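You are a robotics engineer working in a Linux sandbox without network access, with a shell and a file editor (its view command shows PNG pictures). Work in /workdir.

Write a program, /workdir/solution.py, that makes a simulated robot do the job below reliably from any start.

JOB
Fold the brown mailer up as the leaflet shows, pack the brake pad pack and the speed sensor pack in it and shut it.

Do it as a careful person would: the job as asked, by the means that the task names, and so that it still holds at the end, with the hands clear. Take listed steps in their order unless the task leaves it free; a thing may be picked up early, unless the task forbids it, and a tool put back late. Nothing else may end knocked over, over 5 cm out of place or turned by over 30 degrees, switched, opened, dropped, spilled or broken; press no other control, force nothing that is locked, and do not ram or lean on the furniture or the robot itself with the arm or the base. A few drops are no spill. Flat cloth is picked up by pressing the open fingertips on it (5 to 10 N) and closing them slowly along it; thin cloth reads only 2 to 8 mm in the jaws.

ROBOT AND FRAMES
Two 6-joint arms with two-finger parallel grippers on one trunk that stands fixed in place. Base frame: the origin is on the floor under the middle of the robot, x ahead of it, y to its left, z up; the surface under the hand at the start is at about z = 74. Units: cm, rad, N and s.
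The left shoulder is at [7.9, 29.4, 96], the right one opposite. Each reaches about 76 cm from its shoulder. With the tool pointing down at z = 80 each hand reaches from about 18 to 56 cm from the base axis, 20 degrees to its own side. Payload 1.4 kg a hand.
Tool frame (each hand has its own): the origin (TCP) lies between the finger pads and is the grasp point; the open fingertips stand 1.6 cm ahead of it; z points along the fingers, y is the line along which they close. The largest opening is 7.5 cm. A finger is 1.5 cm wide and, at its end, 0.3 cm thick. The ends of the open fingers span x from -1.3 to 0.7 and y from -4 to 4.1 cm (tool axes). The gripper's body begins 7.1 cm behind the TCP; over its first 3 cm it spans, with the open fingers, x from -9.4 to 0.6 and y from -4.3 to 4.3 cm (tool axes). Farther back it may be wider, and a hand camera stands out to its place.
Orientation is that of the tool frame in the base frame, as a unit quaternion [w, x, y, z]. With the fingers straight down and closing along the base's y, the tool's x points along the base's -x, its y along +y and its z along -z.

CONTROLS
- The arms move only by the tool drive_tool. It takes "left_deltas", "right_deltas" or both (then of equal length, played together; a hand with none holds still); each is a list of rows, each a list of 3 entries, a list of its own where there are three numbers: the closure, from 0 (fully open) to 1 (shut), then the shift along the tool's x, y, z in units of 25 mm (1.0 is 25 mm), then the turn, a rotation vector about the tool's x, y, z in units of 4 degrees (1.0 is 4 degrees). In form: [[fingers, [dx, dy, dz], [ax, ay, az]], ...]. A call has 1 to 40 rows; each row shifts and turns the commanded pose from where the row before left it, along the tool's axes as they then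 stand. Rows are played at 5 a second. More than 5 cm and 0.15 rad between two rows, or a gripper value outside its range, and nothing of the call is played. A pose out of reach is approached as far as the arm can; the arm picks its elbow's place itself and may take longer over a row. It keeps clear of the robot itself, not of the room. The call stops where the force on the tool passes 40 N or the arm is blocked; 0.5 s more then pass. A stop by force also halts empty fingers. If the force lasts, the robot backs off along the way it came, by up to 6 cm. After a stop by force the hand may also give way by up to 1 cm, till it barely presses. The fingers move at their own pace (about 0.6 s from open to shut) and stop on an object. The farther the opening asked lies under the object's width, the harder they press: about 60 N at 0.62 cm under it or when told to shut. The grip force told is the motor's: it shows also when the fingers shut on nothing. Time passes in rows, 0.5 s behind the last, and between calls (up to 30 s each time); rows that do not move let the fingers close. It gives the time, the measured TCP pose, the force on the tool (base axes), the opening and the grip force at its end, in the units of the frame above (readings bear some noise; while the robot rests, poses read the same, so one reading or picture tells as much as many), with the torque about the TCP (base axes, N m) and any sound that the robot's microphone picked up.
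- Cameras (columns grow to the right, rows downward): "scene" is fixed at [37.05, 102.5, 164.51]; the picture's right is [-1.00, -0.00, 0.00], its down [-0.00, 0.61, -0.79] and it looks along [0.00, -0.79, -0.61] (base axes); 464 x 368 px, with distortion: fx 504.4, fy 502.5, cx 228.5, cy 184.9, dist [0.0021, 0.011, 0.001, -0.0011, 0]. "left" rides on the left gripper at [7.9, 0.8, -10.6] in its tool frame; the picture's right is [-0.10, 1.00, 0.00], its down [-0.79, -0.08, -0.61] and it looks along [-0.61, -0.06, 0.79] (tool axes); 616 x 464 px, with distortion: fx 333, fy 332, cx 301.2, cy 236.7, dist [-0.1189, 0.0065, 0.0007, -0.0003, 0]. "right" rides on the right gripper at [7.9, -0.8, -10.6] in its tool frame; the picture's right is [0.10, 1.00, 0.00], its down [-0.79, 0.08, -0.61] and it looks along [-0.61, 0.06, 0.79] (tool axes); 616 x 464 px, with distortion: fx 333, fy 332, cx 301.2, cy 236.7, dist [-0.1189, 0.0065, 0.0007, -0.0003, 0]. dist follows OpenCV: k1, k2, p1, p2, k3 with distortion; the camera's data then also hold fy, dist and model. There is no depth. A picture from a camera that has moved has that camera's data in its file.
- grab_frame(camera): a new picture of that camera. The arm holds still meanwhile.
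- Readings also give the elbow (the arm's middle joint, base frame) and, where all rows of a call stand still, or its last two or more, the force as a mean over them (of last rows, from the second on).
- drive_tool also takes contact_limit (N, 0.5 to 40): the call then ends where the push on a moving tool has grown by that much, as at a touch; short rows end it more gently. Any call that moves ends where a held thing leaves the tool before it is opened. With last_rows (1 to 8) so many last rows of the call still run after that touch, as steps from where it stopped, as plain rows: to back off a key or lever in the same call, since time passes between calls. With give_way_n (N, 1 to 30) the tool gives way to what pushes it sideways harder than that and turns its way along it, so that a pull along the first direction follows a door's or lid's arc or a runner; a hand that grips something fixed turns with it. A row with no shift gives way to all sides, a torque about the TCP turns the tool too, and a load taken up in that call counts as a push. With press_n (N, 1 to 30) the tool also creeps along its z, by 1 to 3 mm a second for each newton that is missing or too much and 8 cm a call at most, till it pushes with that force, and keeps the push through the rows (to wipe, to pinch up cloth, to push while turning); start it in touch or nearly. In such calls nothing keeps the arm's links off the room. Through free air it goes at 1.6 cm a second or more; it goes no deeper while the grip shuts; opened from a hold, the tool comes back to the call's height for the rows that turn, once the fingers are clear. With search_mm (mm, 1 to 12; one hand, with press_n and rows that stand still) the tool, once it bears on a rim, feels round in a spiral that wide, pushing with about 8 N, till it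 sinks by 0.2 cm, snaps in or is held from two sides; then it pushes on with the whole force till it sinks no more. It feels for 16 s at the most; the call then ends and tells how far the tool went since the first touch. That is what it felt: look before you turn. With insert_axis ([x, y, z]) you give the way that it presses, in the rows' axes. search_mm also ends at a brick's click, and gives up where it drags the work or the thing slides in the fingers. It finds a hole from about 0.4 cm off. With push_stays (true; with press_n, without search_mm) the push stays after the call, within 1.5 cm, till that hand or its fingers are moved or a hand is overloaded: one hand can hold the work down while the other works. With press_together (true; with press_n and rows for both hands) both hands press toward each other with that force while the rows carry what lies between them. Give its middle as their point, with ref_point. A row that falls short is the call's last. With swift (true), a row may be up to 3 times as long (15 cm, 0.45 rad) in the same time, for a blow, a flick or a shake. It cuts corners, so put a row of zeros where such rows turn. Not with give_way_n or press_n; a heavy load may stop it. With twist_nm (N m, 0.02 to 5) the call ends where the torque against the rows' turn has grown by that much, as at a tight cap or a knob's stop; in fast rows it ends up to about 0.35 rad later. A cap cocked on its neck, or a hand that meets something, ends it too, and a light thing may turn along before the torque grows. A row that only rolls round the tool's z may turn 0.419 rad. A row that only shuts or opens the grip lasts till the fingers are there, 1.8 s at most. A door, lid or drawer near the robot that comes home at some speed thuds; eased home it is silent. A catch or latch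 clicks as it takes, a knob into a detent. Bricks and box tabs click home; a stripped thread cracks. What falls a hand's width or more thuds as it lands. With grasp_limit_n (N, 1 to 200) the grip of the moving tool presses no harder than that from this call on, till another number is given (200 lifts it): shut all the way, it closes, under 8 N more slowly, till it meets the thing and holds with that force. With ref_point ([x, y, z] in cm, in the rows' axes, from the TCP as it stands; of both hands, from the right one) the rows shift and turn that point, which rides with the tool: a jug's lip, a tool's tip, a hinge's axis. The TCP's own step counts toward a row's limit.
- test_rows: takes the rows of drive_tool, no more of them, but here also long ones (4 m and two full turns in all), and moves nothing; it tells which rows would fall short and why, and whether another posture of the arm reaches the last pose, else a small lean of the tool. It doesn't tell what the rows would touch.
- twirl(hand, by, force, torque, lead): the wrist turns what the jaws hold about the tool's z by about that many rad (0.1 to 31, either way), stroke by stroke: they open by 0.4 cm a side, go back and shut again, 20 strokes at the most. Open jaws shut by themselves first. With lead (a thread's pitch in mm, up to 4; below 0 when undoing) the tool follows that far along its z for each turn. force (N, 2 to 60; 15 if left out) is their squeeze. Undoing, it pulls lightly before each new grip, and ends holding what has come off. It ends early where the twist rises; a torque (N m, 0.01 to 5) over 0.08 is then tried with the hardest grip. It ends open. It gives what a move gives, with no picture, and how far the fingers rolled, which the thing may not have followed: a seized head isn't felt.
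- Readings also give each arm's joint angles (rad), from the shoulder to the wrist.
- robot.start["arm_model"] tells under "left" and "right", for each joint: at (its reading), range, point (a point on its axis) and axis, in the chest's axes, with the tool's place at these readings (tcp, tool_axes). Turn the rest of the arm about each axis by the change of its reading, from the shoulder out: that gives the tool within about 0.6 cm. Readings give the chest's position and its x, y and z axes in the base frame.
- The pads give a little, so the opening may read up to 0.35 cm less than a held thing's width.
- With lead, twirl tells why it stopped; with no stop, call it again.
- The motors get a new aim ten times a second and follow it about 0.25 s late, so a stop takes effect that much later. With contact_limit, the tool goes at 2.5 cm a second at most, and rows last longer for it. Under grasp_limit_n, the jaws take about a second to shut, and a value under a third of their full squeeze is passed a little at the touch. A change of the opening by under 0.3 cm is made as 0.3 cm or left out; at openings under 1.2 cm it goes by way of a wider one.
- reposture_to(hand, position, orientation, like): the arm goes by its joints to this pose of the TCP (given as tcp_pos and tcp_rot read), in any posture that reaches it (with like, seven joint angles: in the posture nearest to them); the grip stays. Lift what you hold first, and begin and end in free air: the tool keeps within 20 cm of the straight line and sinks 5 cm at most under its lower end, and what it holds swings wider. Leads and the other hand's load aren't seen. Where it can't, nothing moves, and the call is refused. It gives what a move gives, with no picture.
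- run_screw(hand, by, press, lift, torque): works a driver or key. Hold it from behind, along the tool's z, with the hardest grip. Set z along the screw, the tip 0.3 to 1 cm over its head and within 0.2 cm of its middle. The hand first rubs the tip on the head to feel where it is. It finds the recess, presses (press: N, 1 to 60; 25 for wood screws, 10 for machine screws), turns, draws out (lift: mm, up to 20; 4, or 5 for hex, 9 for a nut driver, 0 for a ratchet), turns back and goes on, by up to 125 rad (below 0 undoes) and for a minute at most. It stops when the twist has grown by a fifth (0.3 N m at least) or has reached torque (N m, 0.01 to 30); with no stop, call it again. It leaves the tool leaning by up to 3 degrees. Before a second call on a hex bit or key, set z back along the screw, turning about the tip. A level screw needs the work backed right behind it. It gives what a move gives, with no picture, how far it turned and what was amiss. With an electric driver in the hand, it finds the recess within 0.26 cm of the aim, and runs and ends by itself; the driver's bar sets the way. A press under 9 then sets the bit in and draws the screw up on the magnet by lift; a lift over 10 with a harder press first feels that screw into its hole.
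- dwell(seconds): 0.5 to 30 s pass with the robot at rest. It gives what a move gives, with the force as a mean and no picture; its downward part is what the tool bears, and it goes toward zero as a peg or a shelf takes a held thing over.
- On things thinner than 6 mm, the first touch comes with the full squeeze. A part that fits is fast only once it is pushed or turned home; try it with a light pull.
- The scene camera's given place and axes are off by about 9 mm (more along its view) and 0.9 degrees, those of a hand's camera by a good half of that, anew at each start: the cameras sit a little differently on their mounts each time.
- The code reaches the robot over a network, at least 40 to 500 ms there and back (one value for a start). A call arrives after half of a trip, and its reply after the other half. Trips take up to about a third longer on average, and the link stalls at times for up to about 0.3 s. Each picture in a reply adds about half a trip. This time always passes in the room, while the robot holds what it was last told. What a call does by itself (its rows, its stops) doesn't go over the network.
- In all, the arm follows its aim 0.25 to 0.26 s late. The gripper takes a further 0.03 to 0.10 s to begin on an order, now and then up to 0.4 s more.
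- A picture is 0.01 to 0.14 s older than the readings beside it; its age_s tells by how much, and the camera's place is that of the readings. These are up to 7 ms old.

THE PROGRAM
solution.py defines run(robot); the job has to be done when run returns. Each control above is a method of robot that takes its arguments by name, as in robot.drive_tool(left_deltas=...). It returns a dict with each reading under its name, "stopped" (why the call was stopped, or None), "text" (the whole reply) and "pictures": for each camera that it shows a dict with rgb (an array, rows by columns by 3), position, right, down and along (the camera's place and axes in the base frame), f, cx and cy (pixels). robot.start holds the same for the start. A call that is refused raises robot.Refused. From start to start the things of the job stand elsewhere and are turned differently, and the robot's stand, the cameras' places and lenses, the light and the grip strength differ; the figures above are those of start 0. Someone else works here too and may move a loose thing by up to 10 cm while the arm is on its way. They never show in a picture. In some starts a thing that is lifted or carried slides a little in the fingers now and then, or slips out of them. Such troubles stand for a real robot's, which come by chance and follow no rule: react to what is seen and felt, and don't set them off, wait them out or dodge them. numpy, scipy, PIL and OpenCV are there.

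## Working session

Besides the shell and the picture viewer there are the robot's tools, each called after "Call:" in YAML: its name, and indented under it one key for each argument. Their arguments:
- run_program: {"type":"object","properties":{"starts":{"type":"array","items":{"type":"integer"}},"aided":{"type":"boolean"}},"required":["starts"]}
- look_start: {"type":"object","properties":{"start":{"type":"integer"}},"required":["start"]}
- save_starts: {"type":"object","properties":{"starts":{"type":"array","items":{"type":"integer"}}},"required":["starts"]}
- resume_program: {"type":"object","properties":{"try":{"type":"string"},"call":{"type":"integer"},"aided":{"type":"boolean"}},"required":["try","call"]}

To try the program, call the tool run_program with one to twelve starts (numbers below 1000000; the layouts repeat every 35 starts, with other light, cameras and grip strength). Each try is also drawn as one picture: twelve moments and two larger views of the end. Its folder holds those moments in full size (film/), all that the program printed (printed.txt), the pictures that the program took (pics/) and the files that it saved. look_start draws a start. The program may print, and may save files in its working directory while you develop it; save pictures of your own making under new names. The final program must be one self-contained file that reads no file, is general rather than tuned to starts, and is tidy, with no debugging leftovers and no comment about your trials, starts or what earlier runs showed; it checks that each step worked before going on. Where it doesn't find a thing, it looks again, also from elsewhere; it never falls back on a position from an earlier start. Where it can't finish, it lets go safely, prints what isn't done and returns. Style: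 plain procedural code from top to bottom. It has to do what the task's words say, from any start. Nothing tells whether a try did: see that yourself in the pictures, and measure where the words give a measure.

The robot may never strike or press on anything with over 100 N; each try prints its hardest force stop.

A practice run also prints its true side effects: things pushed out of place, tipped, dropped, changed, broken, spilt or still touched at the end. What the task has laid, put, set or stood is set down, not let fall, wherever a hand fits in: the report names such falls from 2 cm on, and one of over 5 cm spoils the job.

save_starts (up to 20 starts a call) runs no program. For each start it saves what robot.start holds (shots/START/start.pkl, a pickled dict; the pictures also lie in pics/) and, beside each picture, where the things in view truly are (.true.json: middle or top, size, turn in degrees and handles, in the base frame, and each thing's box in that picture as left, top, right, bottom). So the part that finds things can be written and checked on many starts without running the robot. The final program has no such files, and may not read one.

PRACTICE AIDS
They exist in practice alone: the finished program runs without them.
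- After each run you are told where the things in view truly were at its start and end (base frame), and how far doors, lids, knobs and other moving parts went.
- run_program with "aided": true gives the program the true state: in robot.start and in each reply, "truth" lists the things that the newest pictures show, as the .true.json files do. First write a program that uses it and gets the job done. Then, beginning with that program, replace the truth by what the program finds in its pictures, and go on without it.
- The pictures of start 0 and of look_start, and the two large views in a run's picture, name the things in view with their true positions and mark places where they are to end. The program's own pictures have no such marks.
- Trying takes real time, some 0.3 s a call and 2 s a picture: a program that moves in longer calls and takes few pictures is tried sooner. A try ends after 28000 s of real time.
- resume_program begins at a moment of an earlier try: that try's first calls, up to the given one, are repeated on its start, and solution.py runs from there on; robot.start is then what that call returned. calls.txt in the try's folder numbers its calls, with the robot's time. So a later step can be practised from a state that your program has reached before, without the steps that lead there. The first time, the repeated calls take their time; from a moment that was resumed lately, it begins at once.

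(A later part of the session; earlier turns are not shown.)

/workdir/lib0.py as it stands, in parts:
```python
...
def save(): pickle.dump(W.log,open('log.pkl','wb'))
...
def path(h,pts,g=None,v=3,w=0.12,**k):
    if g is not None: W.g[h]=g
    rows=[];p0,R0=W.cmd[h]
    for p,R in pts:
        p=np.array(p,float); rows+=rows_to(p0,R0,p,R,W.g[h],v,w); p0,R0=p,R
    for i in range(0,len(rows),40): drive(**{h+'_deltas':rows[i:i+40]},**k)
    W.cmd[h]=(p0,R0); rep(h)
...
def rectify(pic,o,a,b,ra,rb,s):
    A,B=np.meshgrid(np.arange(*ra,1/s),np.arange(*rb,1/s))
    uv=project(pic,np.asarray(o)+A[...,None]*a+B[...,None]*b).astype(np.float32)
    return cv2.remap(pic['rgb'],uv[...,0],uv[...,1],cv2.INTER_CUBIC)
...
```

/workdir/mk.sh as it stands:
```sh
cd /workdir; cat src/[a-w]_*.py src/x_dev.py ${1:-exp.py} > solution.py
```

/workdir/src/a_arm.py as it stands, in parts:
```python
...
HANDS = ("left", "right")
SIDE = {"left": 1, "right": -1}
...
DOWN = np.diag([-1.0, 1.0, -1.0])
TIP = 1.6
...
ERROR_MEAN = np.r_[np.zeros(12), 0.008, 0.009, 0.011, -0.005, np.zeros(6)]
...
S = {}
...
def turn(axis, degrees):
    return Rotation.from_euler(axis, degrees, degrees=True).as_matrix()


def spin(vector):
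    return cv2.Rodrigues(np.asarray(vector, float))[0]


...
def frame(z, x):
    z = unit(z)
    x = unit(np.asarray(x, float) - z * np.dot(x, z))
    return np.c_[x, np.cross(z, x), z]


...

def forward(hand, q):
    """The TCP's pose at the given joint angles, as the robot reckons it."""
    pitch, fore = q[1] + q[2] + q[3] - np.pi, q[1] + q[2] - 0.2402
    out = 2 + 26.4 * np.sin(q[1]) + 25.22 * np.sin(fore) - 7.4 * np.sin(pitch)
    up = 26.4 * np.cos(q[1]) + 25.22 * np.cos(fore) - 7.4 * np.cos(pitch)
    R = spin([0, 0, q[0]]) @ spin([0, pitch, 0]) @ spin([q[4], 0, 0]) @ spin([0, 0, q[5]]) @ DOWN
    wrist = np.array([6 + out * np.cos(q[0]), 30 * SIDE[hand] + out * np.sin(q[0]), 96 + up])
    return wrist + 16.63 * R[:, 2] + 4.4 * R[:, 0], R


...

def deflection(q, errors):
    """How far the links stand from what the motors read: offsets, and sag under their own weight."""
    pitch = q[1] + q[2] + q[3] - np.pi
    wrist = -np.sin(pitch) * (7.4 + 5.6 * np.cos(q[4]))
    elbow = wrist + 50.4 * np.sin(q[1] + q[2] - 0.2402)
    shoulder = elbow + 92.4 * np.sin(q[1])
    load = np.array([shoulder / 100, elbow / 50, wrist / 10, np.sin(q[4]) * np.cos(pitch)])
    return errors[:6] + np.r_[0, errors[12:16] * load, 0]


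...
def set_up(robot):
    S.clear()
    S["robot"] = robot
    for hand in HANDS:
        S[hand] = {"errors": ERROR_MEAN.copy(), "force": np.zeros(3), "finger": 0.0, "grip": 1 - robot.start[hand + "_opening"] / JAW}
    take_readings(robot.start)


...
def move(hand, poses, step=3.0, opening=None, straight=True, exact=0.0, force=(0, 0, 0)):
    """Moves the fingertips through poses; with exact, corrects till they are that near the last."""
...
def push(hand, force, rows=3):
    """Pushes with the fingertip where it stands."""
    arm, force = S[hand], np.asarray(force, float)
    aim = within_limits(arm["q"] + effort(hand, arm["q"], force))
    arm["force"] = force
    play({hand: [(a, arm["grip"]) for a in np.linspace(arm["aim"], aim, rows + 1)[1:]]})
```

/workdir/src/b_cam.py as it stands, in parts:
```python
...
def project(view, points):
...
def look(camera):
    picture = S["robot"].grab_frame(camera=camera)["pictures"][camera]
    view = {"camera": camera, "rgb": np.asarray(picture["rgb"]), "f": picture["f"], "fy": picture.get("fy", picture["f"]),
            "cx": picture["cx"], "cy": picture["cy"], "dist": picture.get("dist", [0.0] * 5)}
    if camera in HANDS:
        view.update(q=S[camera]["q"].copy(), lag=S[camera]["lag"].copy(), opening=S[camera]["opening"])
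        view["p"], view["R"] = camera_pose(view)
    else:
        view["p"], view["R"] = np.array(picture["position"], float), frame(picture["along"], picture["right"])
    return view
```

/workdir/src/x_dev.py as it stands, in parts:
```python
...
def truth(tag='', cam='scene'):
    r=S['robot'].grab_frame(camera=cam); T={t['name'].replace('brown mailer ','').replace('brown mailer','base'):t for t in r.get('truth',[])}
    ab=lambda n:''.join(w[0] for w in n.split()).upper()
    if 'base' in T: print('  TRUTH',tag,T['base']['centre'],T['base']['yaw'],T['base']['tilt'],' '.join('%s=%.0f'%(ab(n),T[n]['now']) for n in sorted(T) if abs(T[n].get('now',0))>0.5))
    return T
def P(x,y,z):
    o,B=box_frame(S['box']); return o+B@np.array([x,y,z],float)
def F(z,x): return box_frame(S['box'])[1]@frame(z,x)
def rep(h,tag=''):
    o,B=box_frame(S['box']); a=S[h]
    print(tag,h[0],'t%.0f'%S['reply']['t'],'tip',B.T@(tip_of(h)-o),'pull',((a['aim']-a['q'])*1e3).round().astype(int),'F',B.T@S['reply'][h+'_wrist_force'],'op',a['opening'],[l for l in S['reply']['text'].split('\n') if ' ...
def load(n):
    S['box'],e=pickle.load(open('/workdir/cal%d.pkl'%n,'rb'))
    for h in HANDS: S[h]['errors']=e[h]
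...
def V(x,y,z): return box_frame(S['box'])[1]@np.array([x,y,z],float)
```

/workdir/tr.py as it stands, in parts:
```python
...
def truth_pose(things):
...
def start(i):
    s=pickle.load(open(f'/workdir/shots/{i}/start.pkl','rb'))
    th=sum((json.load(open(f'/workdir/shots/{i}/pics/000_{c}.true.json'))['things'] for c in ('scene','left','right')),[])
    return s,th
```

View /workdir/runs/015_start10/film.png

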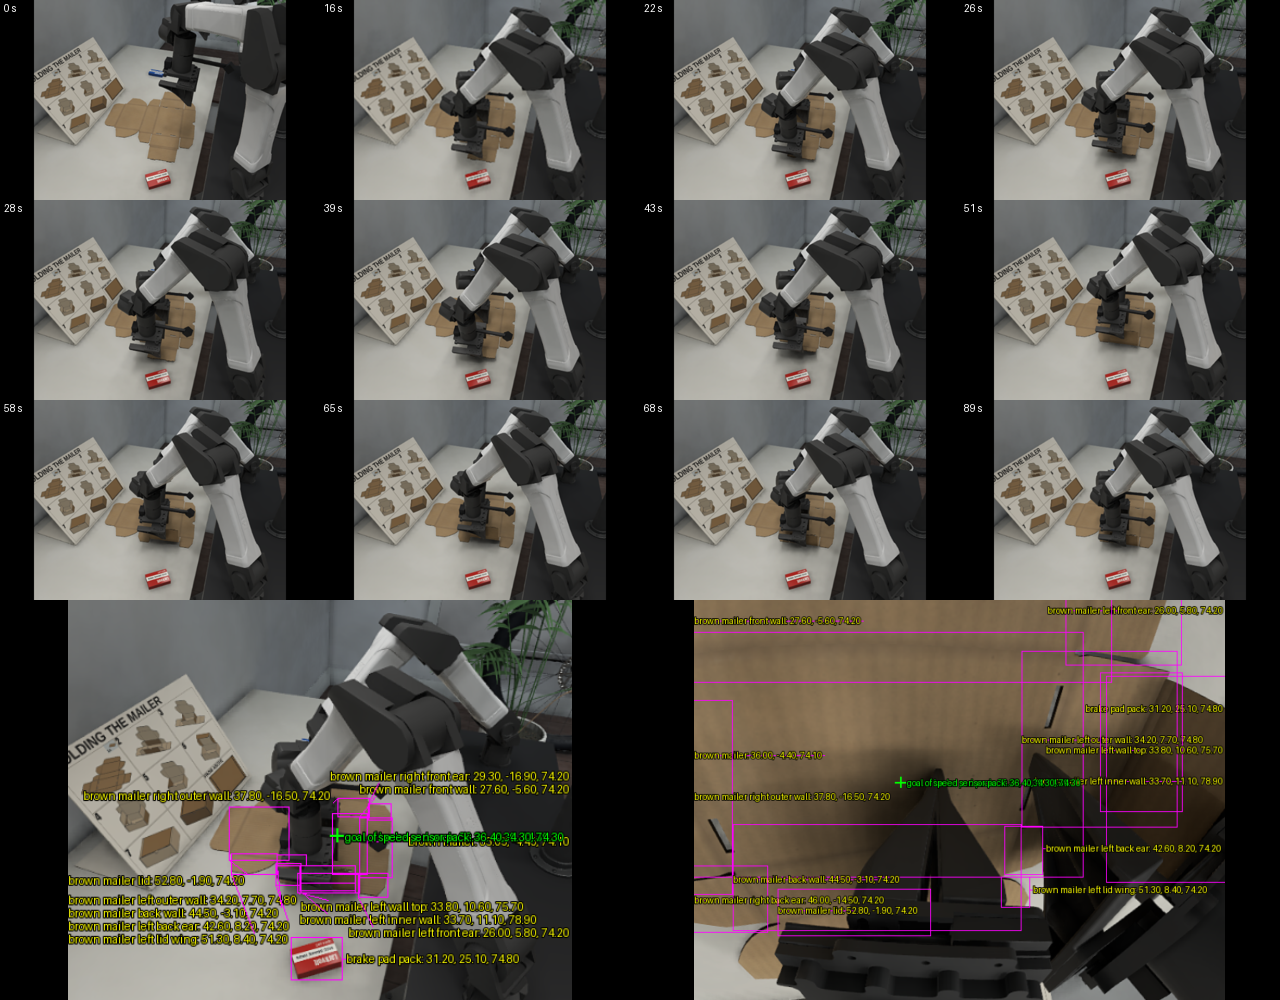

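```bash
cd /workdir && cat lib0.py tr.py; python3 - <<'EOF'
import json
d=json.load(open('shots/3/pics/000_scene.true.json')) 
print(type(d), d if not isinstance(d,list) else d[:3])
EOF
```

```text
import numpy as np, pickle, os, time
from scipy.spatial.transform import Rotation as Rot
np.set_printoptions(precision=2,suppress=True,linewidth=200)
def q2R(q): return Rot.from_quat([q[1],q[2],q[3],q[0]]).as_matrix()
DOWN=np.diag([-1.,1,-1])
def E(seq,*a): return Rot.from_euler(seq,a if len(a)>1 else a[0],degrees=True).as_matrix()
class W: pass
def init(robot):
    W.robot=robot; W.st=robot.start; W.cmd={}; W.g={}; W.log=[]
    for h in ('left','right'):
        W.cmd[h]=meas(h); W.g[h]=1-W.st[h+'_opening']/7.5
def meas(h): return np.array(W.st[h+'_tcp_pos']),q2R(W.st[h+'_tcp_rot'])
def rows_to(p0,R0,p,R,g,v=3,w=0.12,n=None):
    rv=Rot.from_matrix(R0.T@R).as_rotvec()
    n=n or int(max(np.linalg.norm(p-p0)/v,np.linalg.norm(rv)/w,0))+1
    return [[g,((R0@Rot.from_rotvec(rv*i/n).as_matrix()).T@(p-p0)/n/2.5).tolist(),(rv/n/np.radians(4)).tolist()] for i in range(n)]
def drive(**k):
    W.st=W.robot.drive_tool(**k); return W.st
def go(h,p,R,g=None,v=3,w=0.12,frm='meas',**k):
    p=np.array(p,float)
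    if g is not None: W.g[h]=g
    p0,R0=meas(h) if frm=='meas' else W.cmd[h]
    drive(**{h+'_deltas':rows_to(p0,R0,p,R,W.g[h],v,w)},**k)
    W.cmd[h]=(p,R)
    rep(h)
def rep(h,tag=''):
    p,R=meas(h); pc,Rc=W.cmd[h]
    print(tag,h,'t',W.st['t'],'p',p,'err',p-pc,'rot',np.degrees(Rot.from_matrix(R@Rc.T).as_rotvec()),'F',W.st[h+'_wrist_force'],'op',W.st[h+'_opening'],W.st['stopped'] or '',[l for l in W.st['text'].split('\n') if 'reach' in l or 'sound' in l])
def grab(c):
    r=W.robot.grab_frame(camera=c); W.log.append((c,dict(W.st),r)); return r
def save(): pickle.dump(W.log,open('log.pkl','wb'))
SIDE={'left':1,'right':-1}
def ik(h,p,R):
    w=np.asarray(p,float)-16.63*R[:,2]-4.4*R[:,0]-[6,30*SIDE[h],96]
    az=np.arctan2(w[1],w[0]); c,s=np.cos(az),np.sin(az)
    M=np.array([[c,s,0],[-s,c,0],[0,0,1]])@R@DOWN
    a=np.arctan2(M[0,2],M[2,2]); b=-np.arcsin(np.clip(M[1,2],-1,1)); r=np.arctan2(M[1,0],M[1,1])
    u=np.hypot(w[0],w[1])-2+7.4*np.sin(a); v=w[2]+7.4*np.cos(a); d=np.hypot(u,v)
    e=np.arccos(np.clip((d*d-26.4**2-25.22**2)/(2*26.4*25.22),-1,1))
    q2=np.arctan2(u,v)-np.arctan2(25.22*np.sin(e),26.4+25.22*np.cos(e)); q3=e+0.2402
    q4=a-q2-q3+np.pi
    q=np.array([az,q2,q3,q4,b,r])
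    return q,min((51.62-d)/10,1.536-abs(q4),1.536-abs(b),2.06-abs(r),3.05-q3,2.06-q2)
def frame(z,x):
    z=np.array(z,float);z/=np.linalg.norm(z);x=np.array(x,float);x-=z*(x@z);x/=np.linalg.norm(x)
    return np.c_[x,np.cross(z,x),z]
def path(h,pts,g=None,v=3,w=0.12,**k):
    if g is not None: W.g[h]=g
    rows=[];p0,R0=W.cmd[h]
    for p,R in pts:
        p=np.array(p,float); rows+=rows_to(p0,R0,p,R,W.g[h],v,w); p0,R0=p,R
    for i in range(0,len(rows),40): drive(**{h+'_deltas':rows[i:i+40]},**k)
    W.cmd[h]=(p0,R0); rep(h)
def mv(h,p,R,g=None,**k): path(h,[(p,R)],g,**k)
def fk(h,q):
    az,q2,q3,q4,b,r=q; a=q2+q3+q4-np.pi; f=q2+q3-0.2402
    rad=2+26.4*np.sin(q2)+25.22*np.sin(f)-7.4*np.sin(a); z=26.4*np.cos(q2)+25.22*np.cos(f)-7.4*np.cos(a)
    R=Rot.from_euler('ZYX',[az,a,b]).as_matrix()@Rot.from_euler('z',r).as_matrix()@DOWN
    return np.array([6+rad*np.cos(az),30*SIDE[h]+rad*np.sin(az),96+z])+16.63*R[:,2]+4.4*R[:,0],R
def jmv(h,p,R,g=None,**k):
    q0,_=ik(h,*W.cmd[h]); q1,m=ik(h,p,R)
    if m<0: print('INFEASIBLE',h,p,q1,m)
    n=int(np.abs(q1-q0).max()/0.09)+1
    path(h,[fk(h,q0+(q1-q0)*(i+1)/n) for i in range(n)],g,v=4.5,w=0.145,**k)
def hold(h,n=2,g=None,**k):
    if g is not None: W.g[h]=g
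    drive(**{h+'_deltas':[[W.g[h],[0,0,0],[0,0,0]]]*n},**k)
import cv2
def project(pic,P):
    d=np.asarray(P,float)-pic['position']; z=d@np.array(pic['along'])
    x=d@np.array(pic['right'])/z; y=d@np.array(pic['down'])/z
    k1,k2,p1,p2,_=pic['dist']; r2=np.minimum(x*x+y*y,2.6); k=1+k1*r2+k2*r2*r2
    u=pic['f']*(x*k+2*p1*x*y+p2*(r2+2*x*x))+pic['cx']; v=pic['fy']*(y*k+p1*(r2+2*y*y)+2*p2*x*y)+pic['cy']
    return np.stack([np.where(z>0,u,-1e4),np.where(z>0,v,-1e4)],-1)
def rectify(pic,o,a,b,ra,rb,s):
    A,B=np.meshgrid(np.arange(*ra,1/s),np.arange(*rb,1/s))
    uv=project(pic,np.asarray(o)+A[...,None]*a+B[...,None]*b).astype(np.float32)
    return cv2.remap(pic['rgb'],uv[...,0],uv[...,1],cv2.INTER_CUBIC)
def truth(cam='scene',show=True):
    r=grab(cam); T={t['name'].replace('brown mailer ','').replace('brown mailer','base'):t for t in r.get('truth',[])}
    ab=lambda n:''.join(w[0] for w in n.split()).upper()
    if show and 'base' in T: print('   TRUTH',T['base']['centre'],T['base']['yaw'],T['base']['tilt'],' '.join('%s=%.0f'%(ab(n),T[n]['now']) for n in sorted(T) if abs(T[n].get('now',0))>0.5))
    return T
def setbox(c,yaw): W.c=np.array([c[0],c[1],74.0]); W.B=E('z',yaw)
def P(x,y,z): return W.c+W.B@np.array([x,y,z],float)
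def F(z,x): return W.B@frame(z,x)
def tip(p,R,y=0): return (np.asarray(p)-R@np.array([0,y,1.6]),R)
from lib0 import *
import json
def truth_pose(things):
    T={t['name']:t for t in things}
    m=T['brown mailer'];c=np.array(m['centre']);a=np.radians(m['yaw'])
    num=den=0
    for nm,loc in (('lid',(0,11.45)),('tuck flap',(0,22.43)),('left inner wall',(-15.8,0)),('right inner wall',(15.8,0))):
        t=T.get('brown mailer '+nm)
        if t and abs(t['now'])<.5 and abs(t['pivot'][2]-74.1)<.15:
            v=np.array(t['pivot'])-c; w=loc[0]**2+loc[1]**2
            num+=w*((np.arctan2(v[1],v[0])-np.arctan2(loc[1],loc[0])-a+np.pi)%(2*np.pi)-np.pi); den+=w
    return c,a+(num/den if den else 0)
def start(i):
    s=pickle.load(open(f'/workdir/shots/{i}/start.pkl','rb'))
    th=sum((json.load(open(f'/workdir/shots/{i}/pics/000_{c}.true.json'))['things'] for c in ('scene','left','right')),[])
    return s,th
<class 'dict'> {'time_s': 0.0, 'things': [{'name': 'brown mailer', 'centre': [45.9, -7.3, 74.1], 'size': [18.6, 11.3, 0.3], 'yaw': 99.0, 'tilt': 0, 'foot_top_z': [74.0, 74.3], 'box': [228, 166, 327, 231]}, {'name': 'brake pad pack', 'centre': [37.6, 42.4, 74.8], 'size': [7.5, 4.8, 1.7], 'yaw': -130.0, 'tilt': 0, 'foot_top_z': [74.0, 75.7]}, {'name': 'brown mailer inside', 'top': [45.5, -7.4, 74.3], 'size': [14.2, 8.6], 'yaw': 99.0}, {'name': 'speed sensor pack', 'centre': [32.6, -32.7, 74.8], 'size': [8.5, 4.5, 1.7], 'yaw': -109.0, 'tilt': 0, 'foot_top_z': [74.0, 75.7], 'box': [276, 278, 319, 331]}, {'name': 'brown mailer lid', 'centre': [29.2, -10.0, 74.1], 'moves': 'turns', 'axis': [-0.16, 0.99, 0.0], 'pivot': [34.6, -9.1, 74.1], 'now': -0.0, 'shut_open': [90.0, 0.0], 'box': [166, 196, 261, 268]}, {'name': 'brown mailer left lid wing', 'centre': [30.7, -20.2, 74.1], 'handles':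 [[29.9, -22.4, 74.1]], 'moves': 'turns', 'axis': [-0.99, -0.16, 0.0], 'pivot': [30.6, -18.1, 74.1], 'now': 0.0, 'shut_open': [90.0, 0.0], 'box': [219, 241, 265, 278]}, {'name': 'brown mailer back wall', 'centre': [37.4, -8.7, 74.1], 'moves': 'turns', 'axis': [-0.16, 0.99, 0.0], 'pivot': [40.3, -8.2, 74.1], 'now': -0.0, 'shut_open': [90.0, 0.0], 'box': [208, 185, 287, 243]}, {'name': 'brown mailer tuck flap', 'centre': [21.2, -11.3, 74.1], 'handles': [[19.5, -11.6, 74.1]], 'moves': 'turns', 'axis': [-0.16, 0.99, 0.0], 'pivot': [23.8, -10.9, 74.1], 'now': -0.0, 'shut_open': [90.0, 0.0], 'box': [162, 219, 214, 276]}, {'name': 'brown mailer left back ear', 'centre': [39.4, -20.0, 74.1], 'handles': [[40.1, -21.9, 74.1]], 'moves': 'turns', 'axis': [-0.99, -0.16, 0.0], 'pivot': [38.8, -17.6, 74.1], 'now': 0.0, 'shut_open': [90.0, 0.0], 'box': [266, 231, 303, 255]}, {'name': 'brown mailer right lid wing', 'centre': [27.5, 0.2, 74.1], 'handles': [[26.0, 1.9, 74.1]], 'moves': 'turns', 'axis': [0.99, 0.16, 0.0], 'pivot': [28.0, -1.9, 74.1], 'now': 0.0, 'shut_open': [90.0, 0.0], 'box': [163, 193, 209, 216]}, {'name': 'brown mailer right back ear', 'centre': [35.8, 2.7, 74.1], 'handles': [[35.9, 4.7, 74.1]], 'moves': 'turns', 'axis': [0.99, 0.16, 0.0], 'pivot': [36.0, 0.2, 74.1], 'now': 0.0, 'shut_open': [90.0, 0.0], 'box': [201, 174, 228, 195]}, {'name': 'brown mailer left outer wall', 'centre': [47.8, -19.4, 74.1], 'moves': 'turns', 'axis': [-0.99, -0.16, 0.0], 'pivot': [47.4, -16.6, 74.1], 'now': -0.0, 'shut_open': [90.0, 0.0], 'box': [288, 208, 350, 249]}, {'name': 'brown mailer left wall top', 'centre': [48.3, -22.6, 74.1], 'moves': 'turns', 'axis': [-0.99, -0.16, 0.0], 'pivot': [48.3, -22.3, 74.1], 'now': 0.0, 'shut_open': [90.0, 0.0], 'box': [312, 223, 350, 250]}, {'name': 'brown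 mailer left inner wall', 'centre': [48.8, -25.8, 74.1], 'handles': [[49.2, -27.8, 74.1]], 'moves': 'turns', 'axis': [-0.99, -0.16, 0.0], 'pivot': [48.4, -23.0, 74.1], 'now': 0.0, 'shut_open': [90.0, 0.0], 'box': [313, 225, 373, 268]}, {'name': 'brown mailer right outer wall', 'centre': [44.0, 4.8, 74.1], 'moves': 'turns', 'axis': [0.99, 0.16, 0.0], 'pivot': [44.4, 1.9, 74.1], 'now': -0.0, 'shut_open': [90.0, 0.0], 'box': [212, 156, 266, 184]}, {'name': 'brown mailer front wall', 'centre': [54.3, -6.0, 74.1], 'moves': 'turns', 'axis': [0.16, -0.99, 0.0], 'pivot': [51.5, -6.5, 74.1], 'now': 0.0, 'shut_open': [90.0, 0.0], 'box': [268, 159, 344, 207]}]}
```

```bash
cd /workdir && cat > top.py <<'EOF'
from tr import *
from PIL import Image
ims=[]
for i in range(20):
    s,th=start(i); pic=s['pictures']['scene']
    s_=2.2
    im=rectify(pic,np.array([95.,70,74]),np.array([0,-1.,0]),np.array([-1.,0,0]),(0,140),(0,95),s_).copy()
    px=lambda p:(int((70-p[1])*s_),int((95-p[0])*s_))
    for x in (20,40,60,80): cv2.line(im,px((x,70)),px((x,-70)),(0,255,0),1) if x in(20,60) else None
    for y in (30,-30): cv2.circle(im,px((6,y)),3,(255,255,0),-1)
    cv2.line(im,px((0,0)),px((95,0)),(0,255,0),1)
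    c,a=truth_pose(th)
    O=np.array([(9,-11.4),(14.1,-10),(14.1,-6),(21.3,-5),(21.3,5),(14.1,6),(14.1,10),(9,11.4),(13,16),(13,20),(8,22),(7,27.5)])
    O=np.r_[O,O[::-1]*[-1,1]]; Rm=np.array([[np.cos(a),-np.sin(a)],[np.sin(a),np.cos(a)]])
    cv2.polylines(im,[np.array([px(p) for p in O@Rm.T+c[:2]])],True,(255,0,255),1)
    for t in th:
        if t['name'].endswith('pack'): cv2.circle(im,px(t['centre']),6,(255,0,0) if 'brake' in t['name'] else (0,0,255),1)
    cv2.putText(im,str(i),(3,14),0,.55,(255,255,0),2)
    ims.append(im)
M=np.vstack([np.hstack(ims[r*4:r*4+4]) for r in range(5)])
Image.fromarray(M).save('v/a.png'); print(M.shape)
EOF
python3 top.py
```

```text
(1045, 1232, 3)
```

View /workdir/v/a.png

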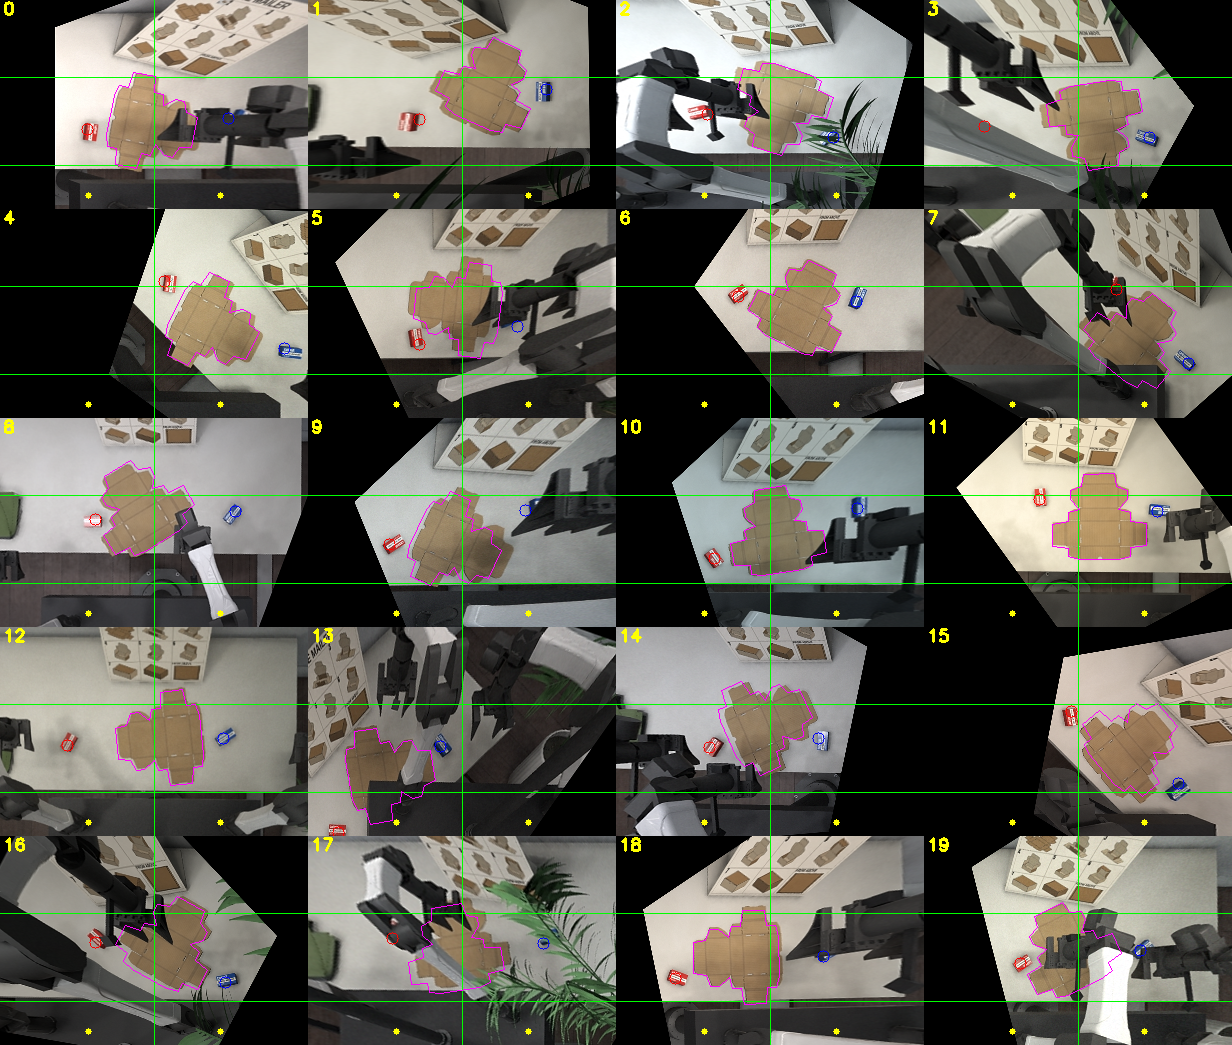

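```bash
cd /workdir && cat > src/d_model.py <<'EOF'


# ---------------------------------------------------------------- the mailer

def panel_table():
    """Each panel's parent, a point on its crease, the way it points from there, and its corners, all lying flat."""
    def both(half):
        return half + [(-x, y) for x, y in half[::-1]]

    table = {"base": (None, (0, 0), (0, 1), both([(9.32, -5.65), (9.32, 5.65)])),
             "front": ("base", (0, -5.65), (0, -1), both([(9, -11.37), (9, -5.65)])),
             "back": ("base", (0, 5.65), (0, 1), both([(9, 5.65), (9, 11.45)])),
             "lid": ("back", (0, 11.45), (0, 1), both([(8.2, 11.45), (8.2, 22.43)])),
             "tuck": ("lid", (0, 22.43), (0, 1), both([(7.75, 22.43), (7.75, 25.2), (7.4, 26.4), (6.6, 27.25), (5.6, 27.5)]))}
    ear = [(9, 5.98), (14.1, 5.98), (14.1, 9.65), (11.6, 11.05), (9, 11.2)]
    for side, mark in ((1, "+"), (-1, "-")):
        for name, parent, corners in (
                ("front ear", "front", [(x, -y) for x, y in ear]),
                ("back ear", "back", ear),
                ("wing", "lid", [(8.2, 11.7), (9.2, 11.9), (10.2, 12.55), (11.3, 13.7), (13, 16.2), (13, 20.05), (8.2, 21.7)]),
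                ("outer", "base", [(9.32, -5.8), (15.12, -5.8), (15.12, 5.8), (9.32, 5.8)]),
                ("top", "outer" + mark, [(15.12, -5.42), (15.8, -5.42), (15.8, 5.42), (15.12, 5.42)]),
                ("inner", "top" + mark, [(15.8, -5.42), (21.3, -5.1), (21.3, 5.1), (15.8, 5.42)])):
            table[name + mark] = (parent, (side * corners[0][0], 0), (side, 0), [(side * x, y) for x, y in corners])
    panels = {}
    for name, (parent, crease, outward, corners) in table.items():
        corners = np.array(corners, float)
        sides = np.roll(corners, -1, 0) - corners
        normals = sides[:, ::-1] * [1, -1] / np.linalg.norm(sides, axis=1)[:, None]
        normals *= np.sign(((corners - corners.mean(0)) * normals).sum(1))[:, None]
        panels[name] = {"parent": parent, "crease": np.r_[crease, MID], "axis": np.cross(np.r_[outward, 0.0], [0, 0, 1.0]),
                        "corners": corners, "normals": normals, "limits": (corners * normals).sum(1)}
    return panels


MID = 0.15
PANELS = panel_table()
FLAT = {name: 0.0 for name in PANELS}


def folded(folds):
    """For each panel, the turn and shift that take it from lying flat to where it is, in the mailer's frame."""
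    places = {None: (np.eye(3), np.zeros(3))}
    for name, panel in PANELS.items():
        R, t = places[panel["parent"]]
        own = spin(panel["axis"] * np.radians(folds[name]))
        places[name] = (R @ own, t + R @ (panel["crease"] - own @ panel["crease"]))
    return places


def on_panel(name, point, folds):
    R, t = folded(folds)[name]
    return R @ np.asarray(point, float) + t


def gap_to_card(points, folds, skip=()):
    """How far points, in the mailer's frame, are from the nearest panel."""
    places, gap = folded(folds), np.full(points.shape[:-1], 99.0)
    for name, panel in PANELS.items():
        if name not in skip:
            local = (points - places[name][1]) @ places[name][0]
            beside = np.maximum((local[..., :2] @ panel["normals"].T - panel["limits"]).max(-1), 0)
            gap = np.minimum(gap, np.hypot(beside, local[..., 2] - MID) - MID)
    return gap


# ---------------------------------------------------------------- the arms' bulk, as balls (x, y, z, radius)

def finger_balls():
    balls = []
    for depth, thick, back in ((0.2, 0.35, 0.7), (0.9, 0.5, 1.4), (1.7, 0.65, 2.2), (2.6, 0.9, 3.0), (3.6, 1.25, 4.0),
                               (4.8, 1.7, 5.2), (6.0, 2.3, 7.2), (7.2, 2.9, 9.4)):
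        for x in np.linspace(0.65 - thick / 2, thick / 2 - back, min(int((back + 0.65) / 0.9) + 1, 4)):
            balls.append([x, thick / 2, TIP - depth, thick / 2])
    return np.array(balls)


FINGER = finger_balls()
BODY = np.array([[x, y, -8.1, 1.7] for x in (-8, -5.6, -3.2, -0.8) for y in (-3.2, 0, 3.2)]
                + [[-4.4, 0, -11, 3.1], [-4.4, 0, -14, 3.1], [8.8, 0, -11.8, 2.3], [5.5, 0, -13, 1.2], [2, 0, -13, 1.2]])


def arm_balls(hand, q, opening):
    """The balls of an arm, in the base frame, for any number of postures; the fingers' come first."""
    p, R = forward(hand, q)
    fingers = FINGER + [0, opening / 2, 0, 0]
    own = np.r_[fingers, fingers * [1, -1, 1, 1], BODY]
    centres = p[..., None, :] + own[:, :3] @ np.swapaxes(R, -1, -2)
    shoulder, elbow, knuckle, wrist = links(hand, q)
    chain = [wrist, (wrist + knuckle) / 2] + [knuckle + (elbow - knuckle) * t for t in (0, 0.2, 0.4, 0.6, 0.8, 1)]
    chain += [elbow + (shoulder - elbow) * t for t in (0.25, 0.5)]
    return np.concatenate([centres, np.stack(chain, -2)], -2), np.r_[own[:, 3], [4.2] * len(chain)]
EOF
python3 - <<'EOF'
import re
s=open('/workdir/src/a_arm.py').read()
a=s.index('def forward(hand, q):'); b=s.index('def deflection(q, errors):')
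new='''def about(axis, angle):
    """The turn about one of the three axes, for any number of angles."""
    R = np.zeros(np.shape(angle) + (3, 3))
    a, b = (axis + 1) % 3, (axis + 2) % 3
    R[..., axis, axis] = 1
    R[..., a, a] = R[..., b, b] = np.cos(angle)
    R[..., b, a] = np.sin(angle)
    R[..., a, b] = -R[..., b, a]
    return R


def links(hand, q):
    """The shoulder, the elbow, the forearm's end and the wrist, for any number of postures."""
    slopes = np.stack([0 * q[..., 0] + np.pi / 2, q[..., 1], q[..., 1] + q[..., 2] - 0.2402, q[..., 1:4].sum(-1)])
    lengths = np.array([2, 26.4, 25.22, 7.4]).reshape((4,) + (1,) * (q.ndim - 1))
    out, up = np.cumsum(lengths * np.sin(slopes), 0), np.cumsum(lengths * np.cos(slopes), 0)
    return np.stack([6 + out * np.cos(q[..., 0]), 30 * SIDE[hand] + out * np.sin(q[..., 0]), 96 + up], -1)


def forward(hand, q):
    """The TCP's pose at the given joint angles, as the robot reckons it."""
    R = about(2, q[..., 0]) @ about(1, q[..., 1:4].sum(-1) - np.pi) @ about(0, q[..., 4]) @ about(2, q[..., 5]) @ DOWN
    return links(hand, q)[3] + 16.63 * R[..., 2] + 4.4 * R[..., 0], R


def inverse(hand, p, R):
    """The joint angles for poses, and the room that is left to the nearest limit (below 0: out of reach)."""
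    w = p - 16.63 * R[..., 2] - 4.4 * R[..., 0] - [6, 30 * SIDE[hand], 96]
    yaw = np.arctan2(w[..., 1], w[..., 0])
    M = about(2, -yaw) @ R @ DOWN
    pitch, roll = np.arctan2(M[..., 0, 2], M[..., 2, 2]), np.arctan2(M[..., 1, 0], M[..., 1, 1])
    lean = -np.arcsin(np.clip(M[..., 1, 2], -1, 1))
    out, up = np.hypot(w[..., 0], w[..., 1]) - 2 + 7.4 * np.sin(pitch), w[..., 2] + 7.4 * np.cos(pitch)
    span = np.hypot(out, up)
    bend = np.arccos(np.clip((span ** 2 - 26.4 ** 2 - 25.22 ** 2) / (2 * 26.4 * 25.22), -1, 1))
    shoulder = np.arctan2(out, up) - np.arctan2(25.22 * np.sin(bend), 26.4 + 25.22 * np.cos(bend))
    elbow = bend + 0.2402
    q = np.stack([yaw, shoulder, elbow, pitch - shoulder - elbow + np.pi, lean, roll], -1)
    return q, np.min([(51.62 - span) / 10, 1.536 - abs(q[..., 3]), 1.536 - abs(lean), 2.06 - abs(roll), 3.05 - elbow], 0)


'''
open('/workdir/src/a_arm.py','w').write(s[:a]+new+s[b:])
EOF
cat > ov.py <<'EOF'
import sys; sys.path.insert(0,'/workdir')
exec(''.join(open('/workdir/src/'+f).read() for f in ('a_arm.py','b_cam.py','c_calib.py','d_model.py')))
import pickle
from PIL import Image
def scene_view(pic):
    return {"rgb":pic['rgb'],"f":pic['f'],"fy":pic['fy'],"cx":pic['cx'],"cy":pic['cy'],"dist":pic['dist'],"p":np.array(pic['position'],float),"R":frame(pic['along'],pic['right'])}
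ims=[]
for i in (8,9,16,17,18,13):
    s=pickle.load(open(f'shots/{i}/start.pkl','rb'))
    class Rb: start=s
    set_up(Rb)
    v=scene_view(s['pictures']['scene']); k=2
    im=cv2.resize((255*(v['rgb']/255.)**.6).astype(np.uint8),None,fx=k,fy=k,interpolation=cv2.INTER_CUBIC)
    for h in HANDS:
        print(forward(h,S[h]['q'])[0]-s[h+'_tcp_pos'],links(h,S[h]['q'])[1]-s[h+'_elbow'])
        c,r=arm_balls(h,S[h]['q']+deflection(S[h]['q'],ERROR_MEAN),7.5)
        m=np.zeros(im.shape[:2],np.uint8)
        for (u,w),rr,d in zip(project(v,c),r,(c-v['p'])@v['R'][:,2]): cv2.circle(m,(int(u*k),int(w*k)),max(1,int(k*rr*v['f']/d)),1,-1)
        cv2.drawContours(im,cv2.findContours(m,cv2.RETR_LIST,cv2.CHAIN_APPROX_NONE)[0],-1,(255,255,0),1)
    ims.append(cv2.resize(im,(700,555),interpolation=cv2.INTER_AREA))
Image.fromarray(np.vstack([np.hstack(ims[r*2:r*2+2]) for r in range(3)])).save('v/a.png')
EOF
python3 ov.py | head -4
```

```text
[-0.02201328  0.00282571  0.04186623] [-0.04689038 -0.01557364  0.06182362]
[0.03000852 0.02733029 0.01061149] [-0.00847123 -0.04514192 -0.03025869]
[0.03392629 0.013737   0.0053747 ] [-0.02526186  0.01345396 -0.00504158]
[ 0.01466305 -0.03531831  0.03424023] [ 0.02601657 -0.05564398 -0.00288724]
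```

View /workdir/v/a.png

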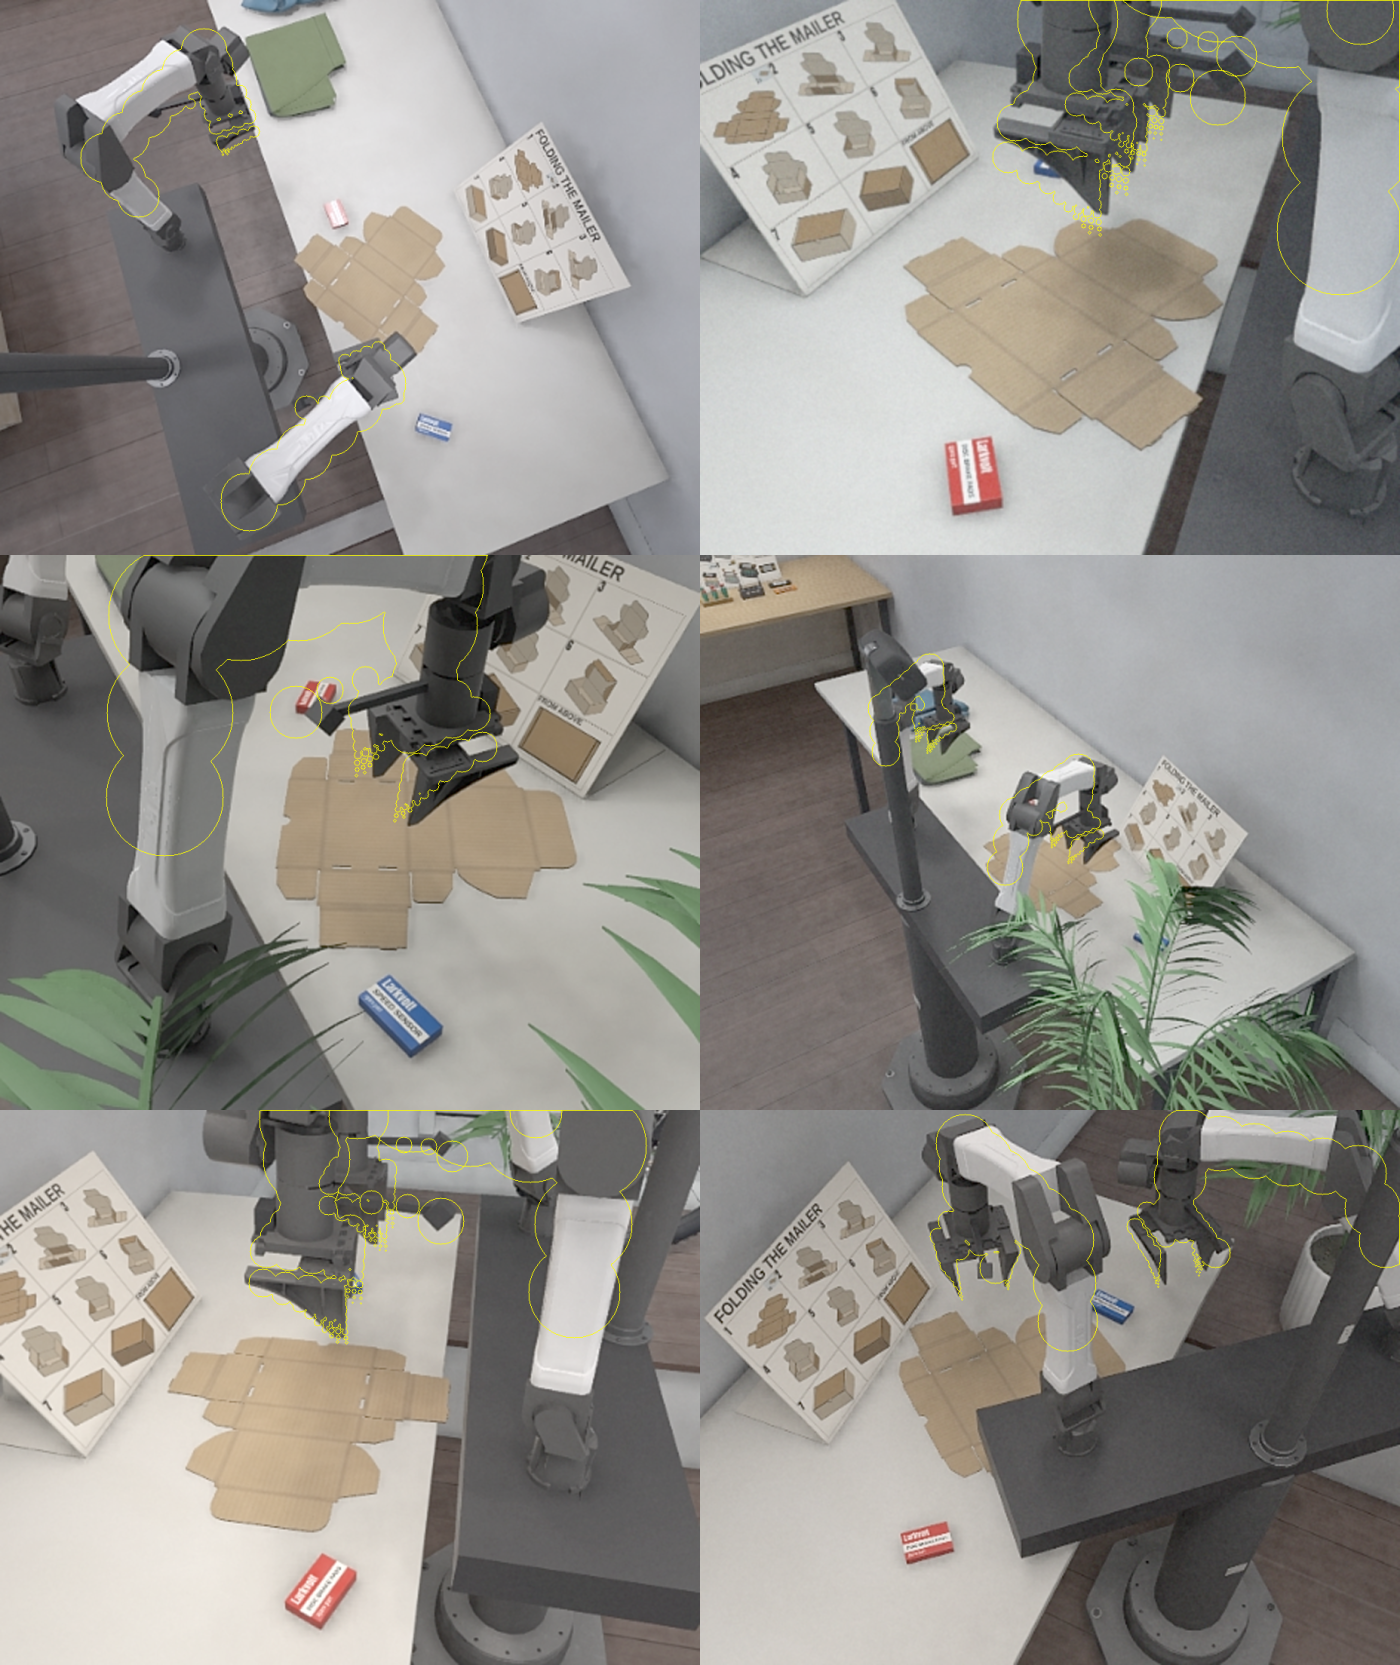

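```bash
cd /workdir && cat > exp.py <<'EOF'
def run(robot):
    set_up(robot); load(10)
    h='left'
    R=F([0,0,-1],[-.5,-1,0])
    for D in (6,12):
        move(h,[(P(0,0,4),R)],opening=7.5,straight=False,exact=.15)
        move(h,[(P(0,0,1),R)],exact=.15)
        move(h,[(P(0,0,.2),R)],force=[0,0,-D]); rep(h); truth()
        for a in (15,30,15,0):
            move(h,[(P(0,0,.2),turn('z',a)@R)],step=1,force=[0,0,-D]); rep(h,a); truth()
        move(h,[(P(0,-4,.2),R)],step=1,force=[0,0,-D]); rep(h,'shift'); truth()
        move(h,[(P(0,0,.2),R)],step=1,force=[0,0,-D]); rep(h,'back'); truth()
        move(h,[(P(0,0,4),R)]); T=truth()
    S['box']=np.r_[T['base']['centre'][:2],T['base']['yaw']]
    move(h,[(P(-18,0,10),R)],opening=0)
    R=F(lean(15,180),[0,-1,0])
    move('right',[(P(0,0,4),R)],opening=0,straight=False,exact=.15)
    move('right',[(P(0,0,1),R)],exact=.15)
    move('right',[(P(0,0,.2),R)],force=[0,0,-15]); rep('right')
    for tilt,N in ((3,7),(8,7)):
        R=F(lean(tilt,0),[0,-1,0])
        move(h,[(P(-22.5,0,3),R)],straight=False,exact=.15)
        move(h,[(P(-22.2,0,.6),R)],exact=.15)
        move(h,[(P(-22.2,0,-.1),R)]); print(tilt,N); rep(h); push(h,V(N,0,-2));rep(h)
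        for z in (1,2,3.5):
            move(h,[(P(-21.6+z*z/12,0,z),R)],step=.3,force=V(N,0,1)); rep(h,z); T=truth()
        move(h,[(P(-23,0,4),R)]); T=truth('released')
        if T['left wall top']['now']>10: break
EOF
sh mk.sh
```

```text
(no output)
```

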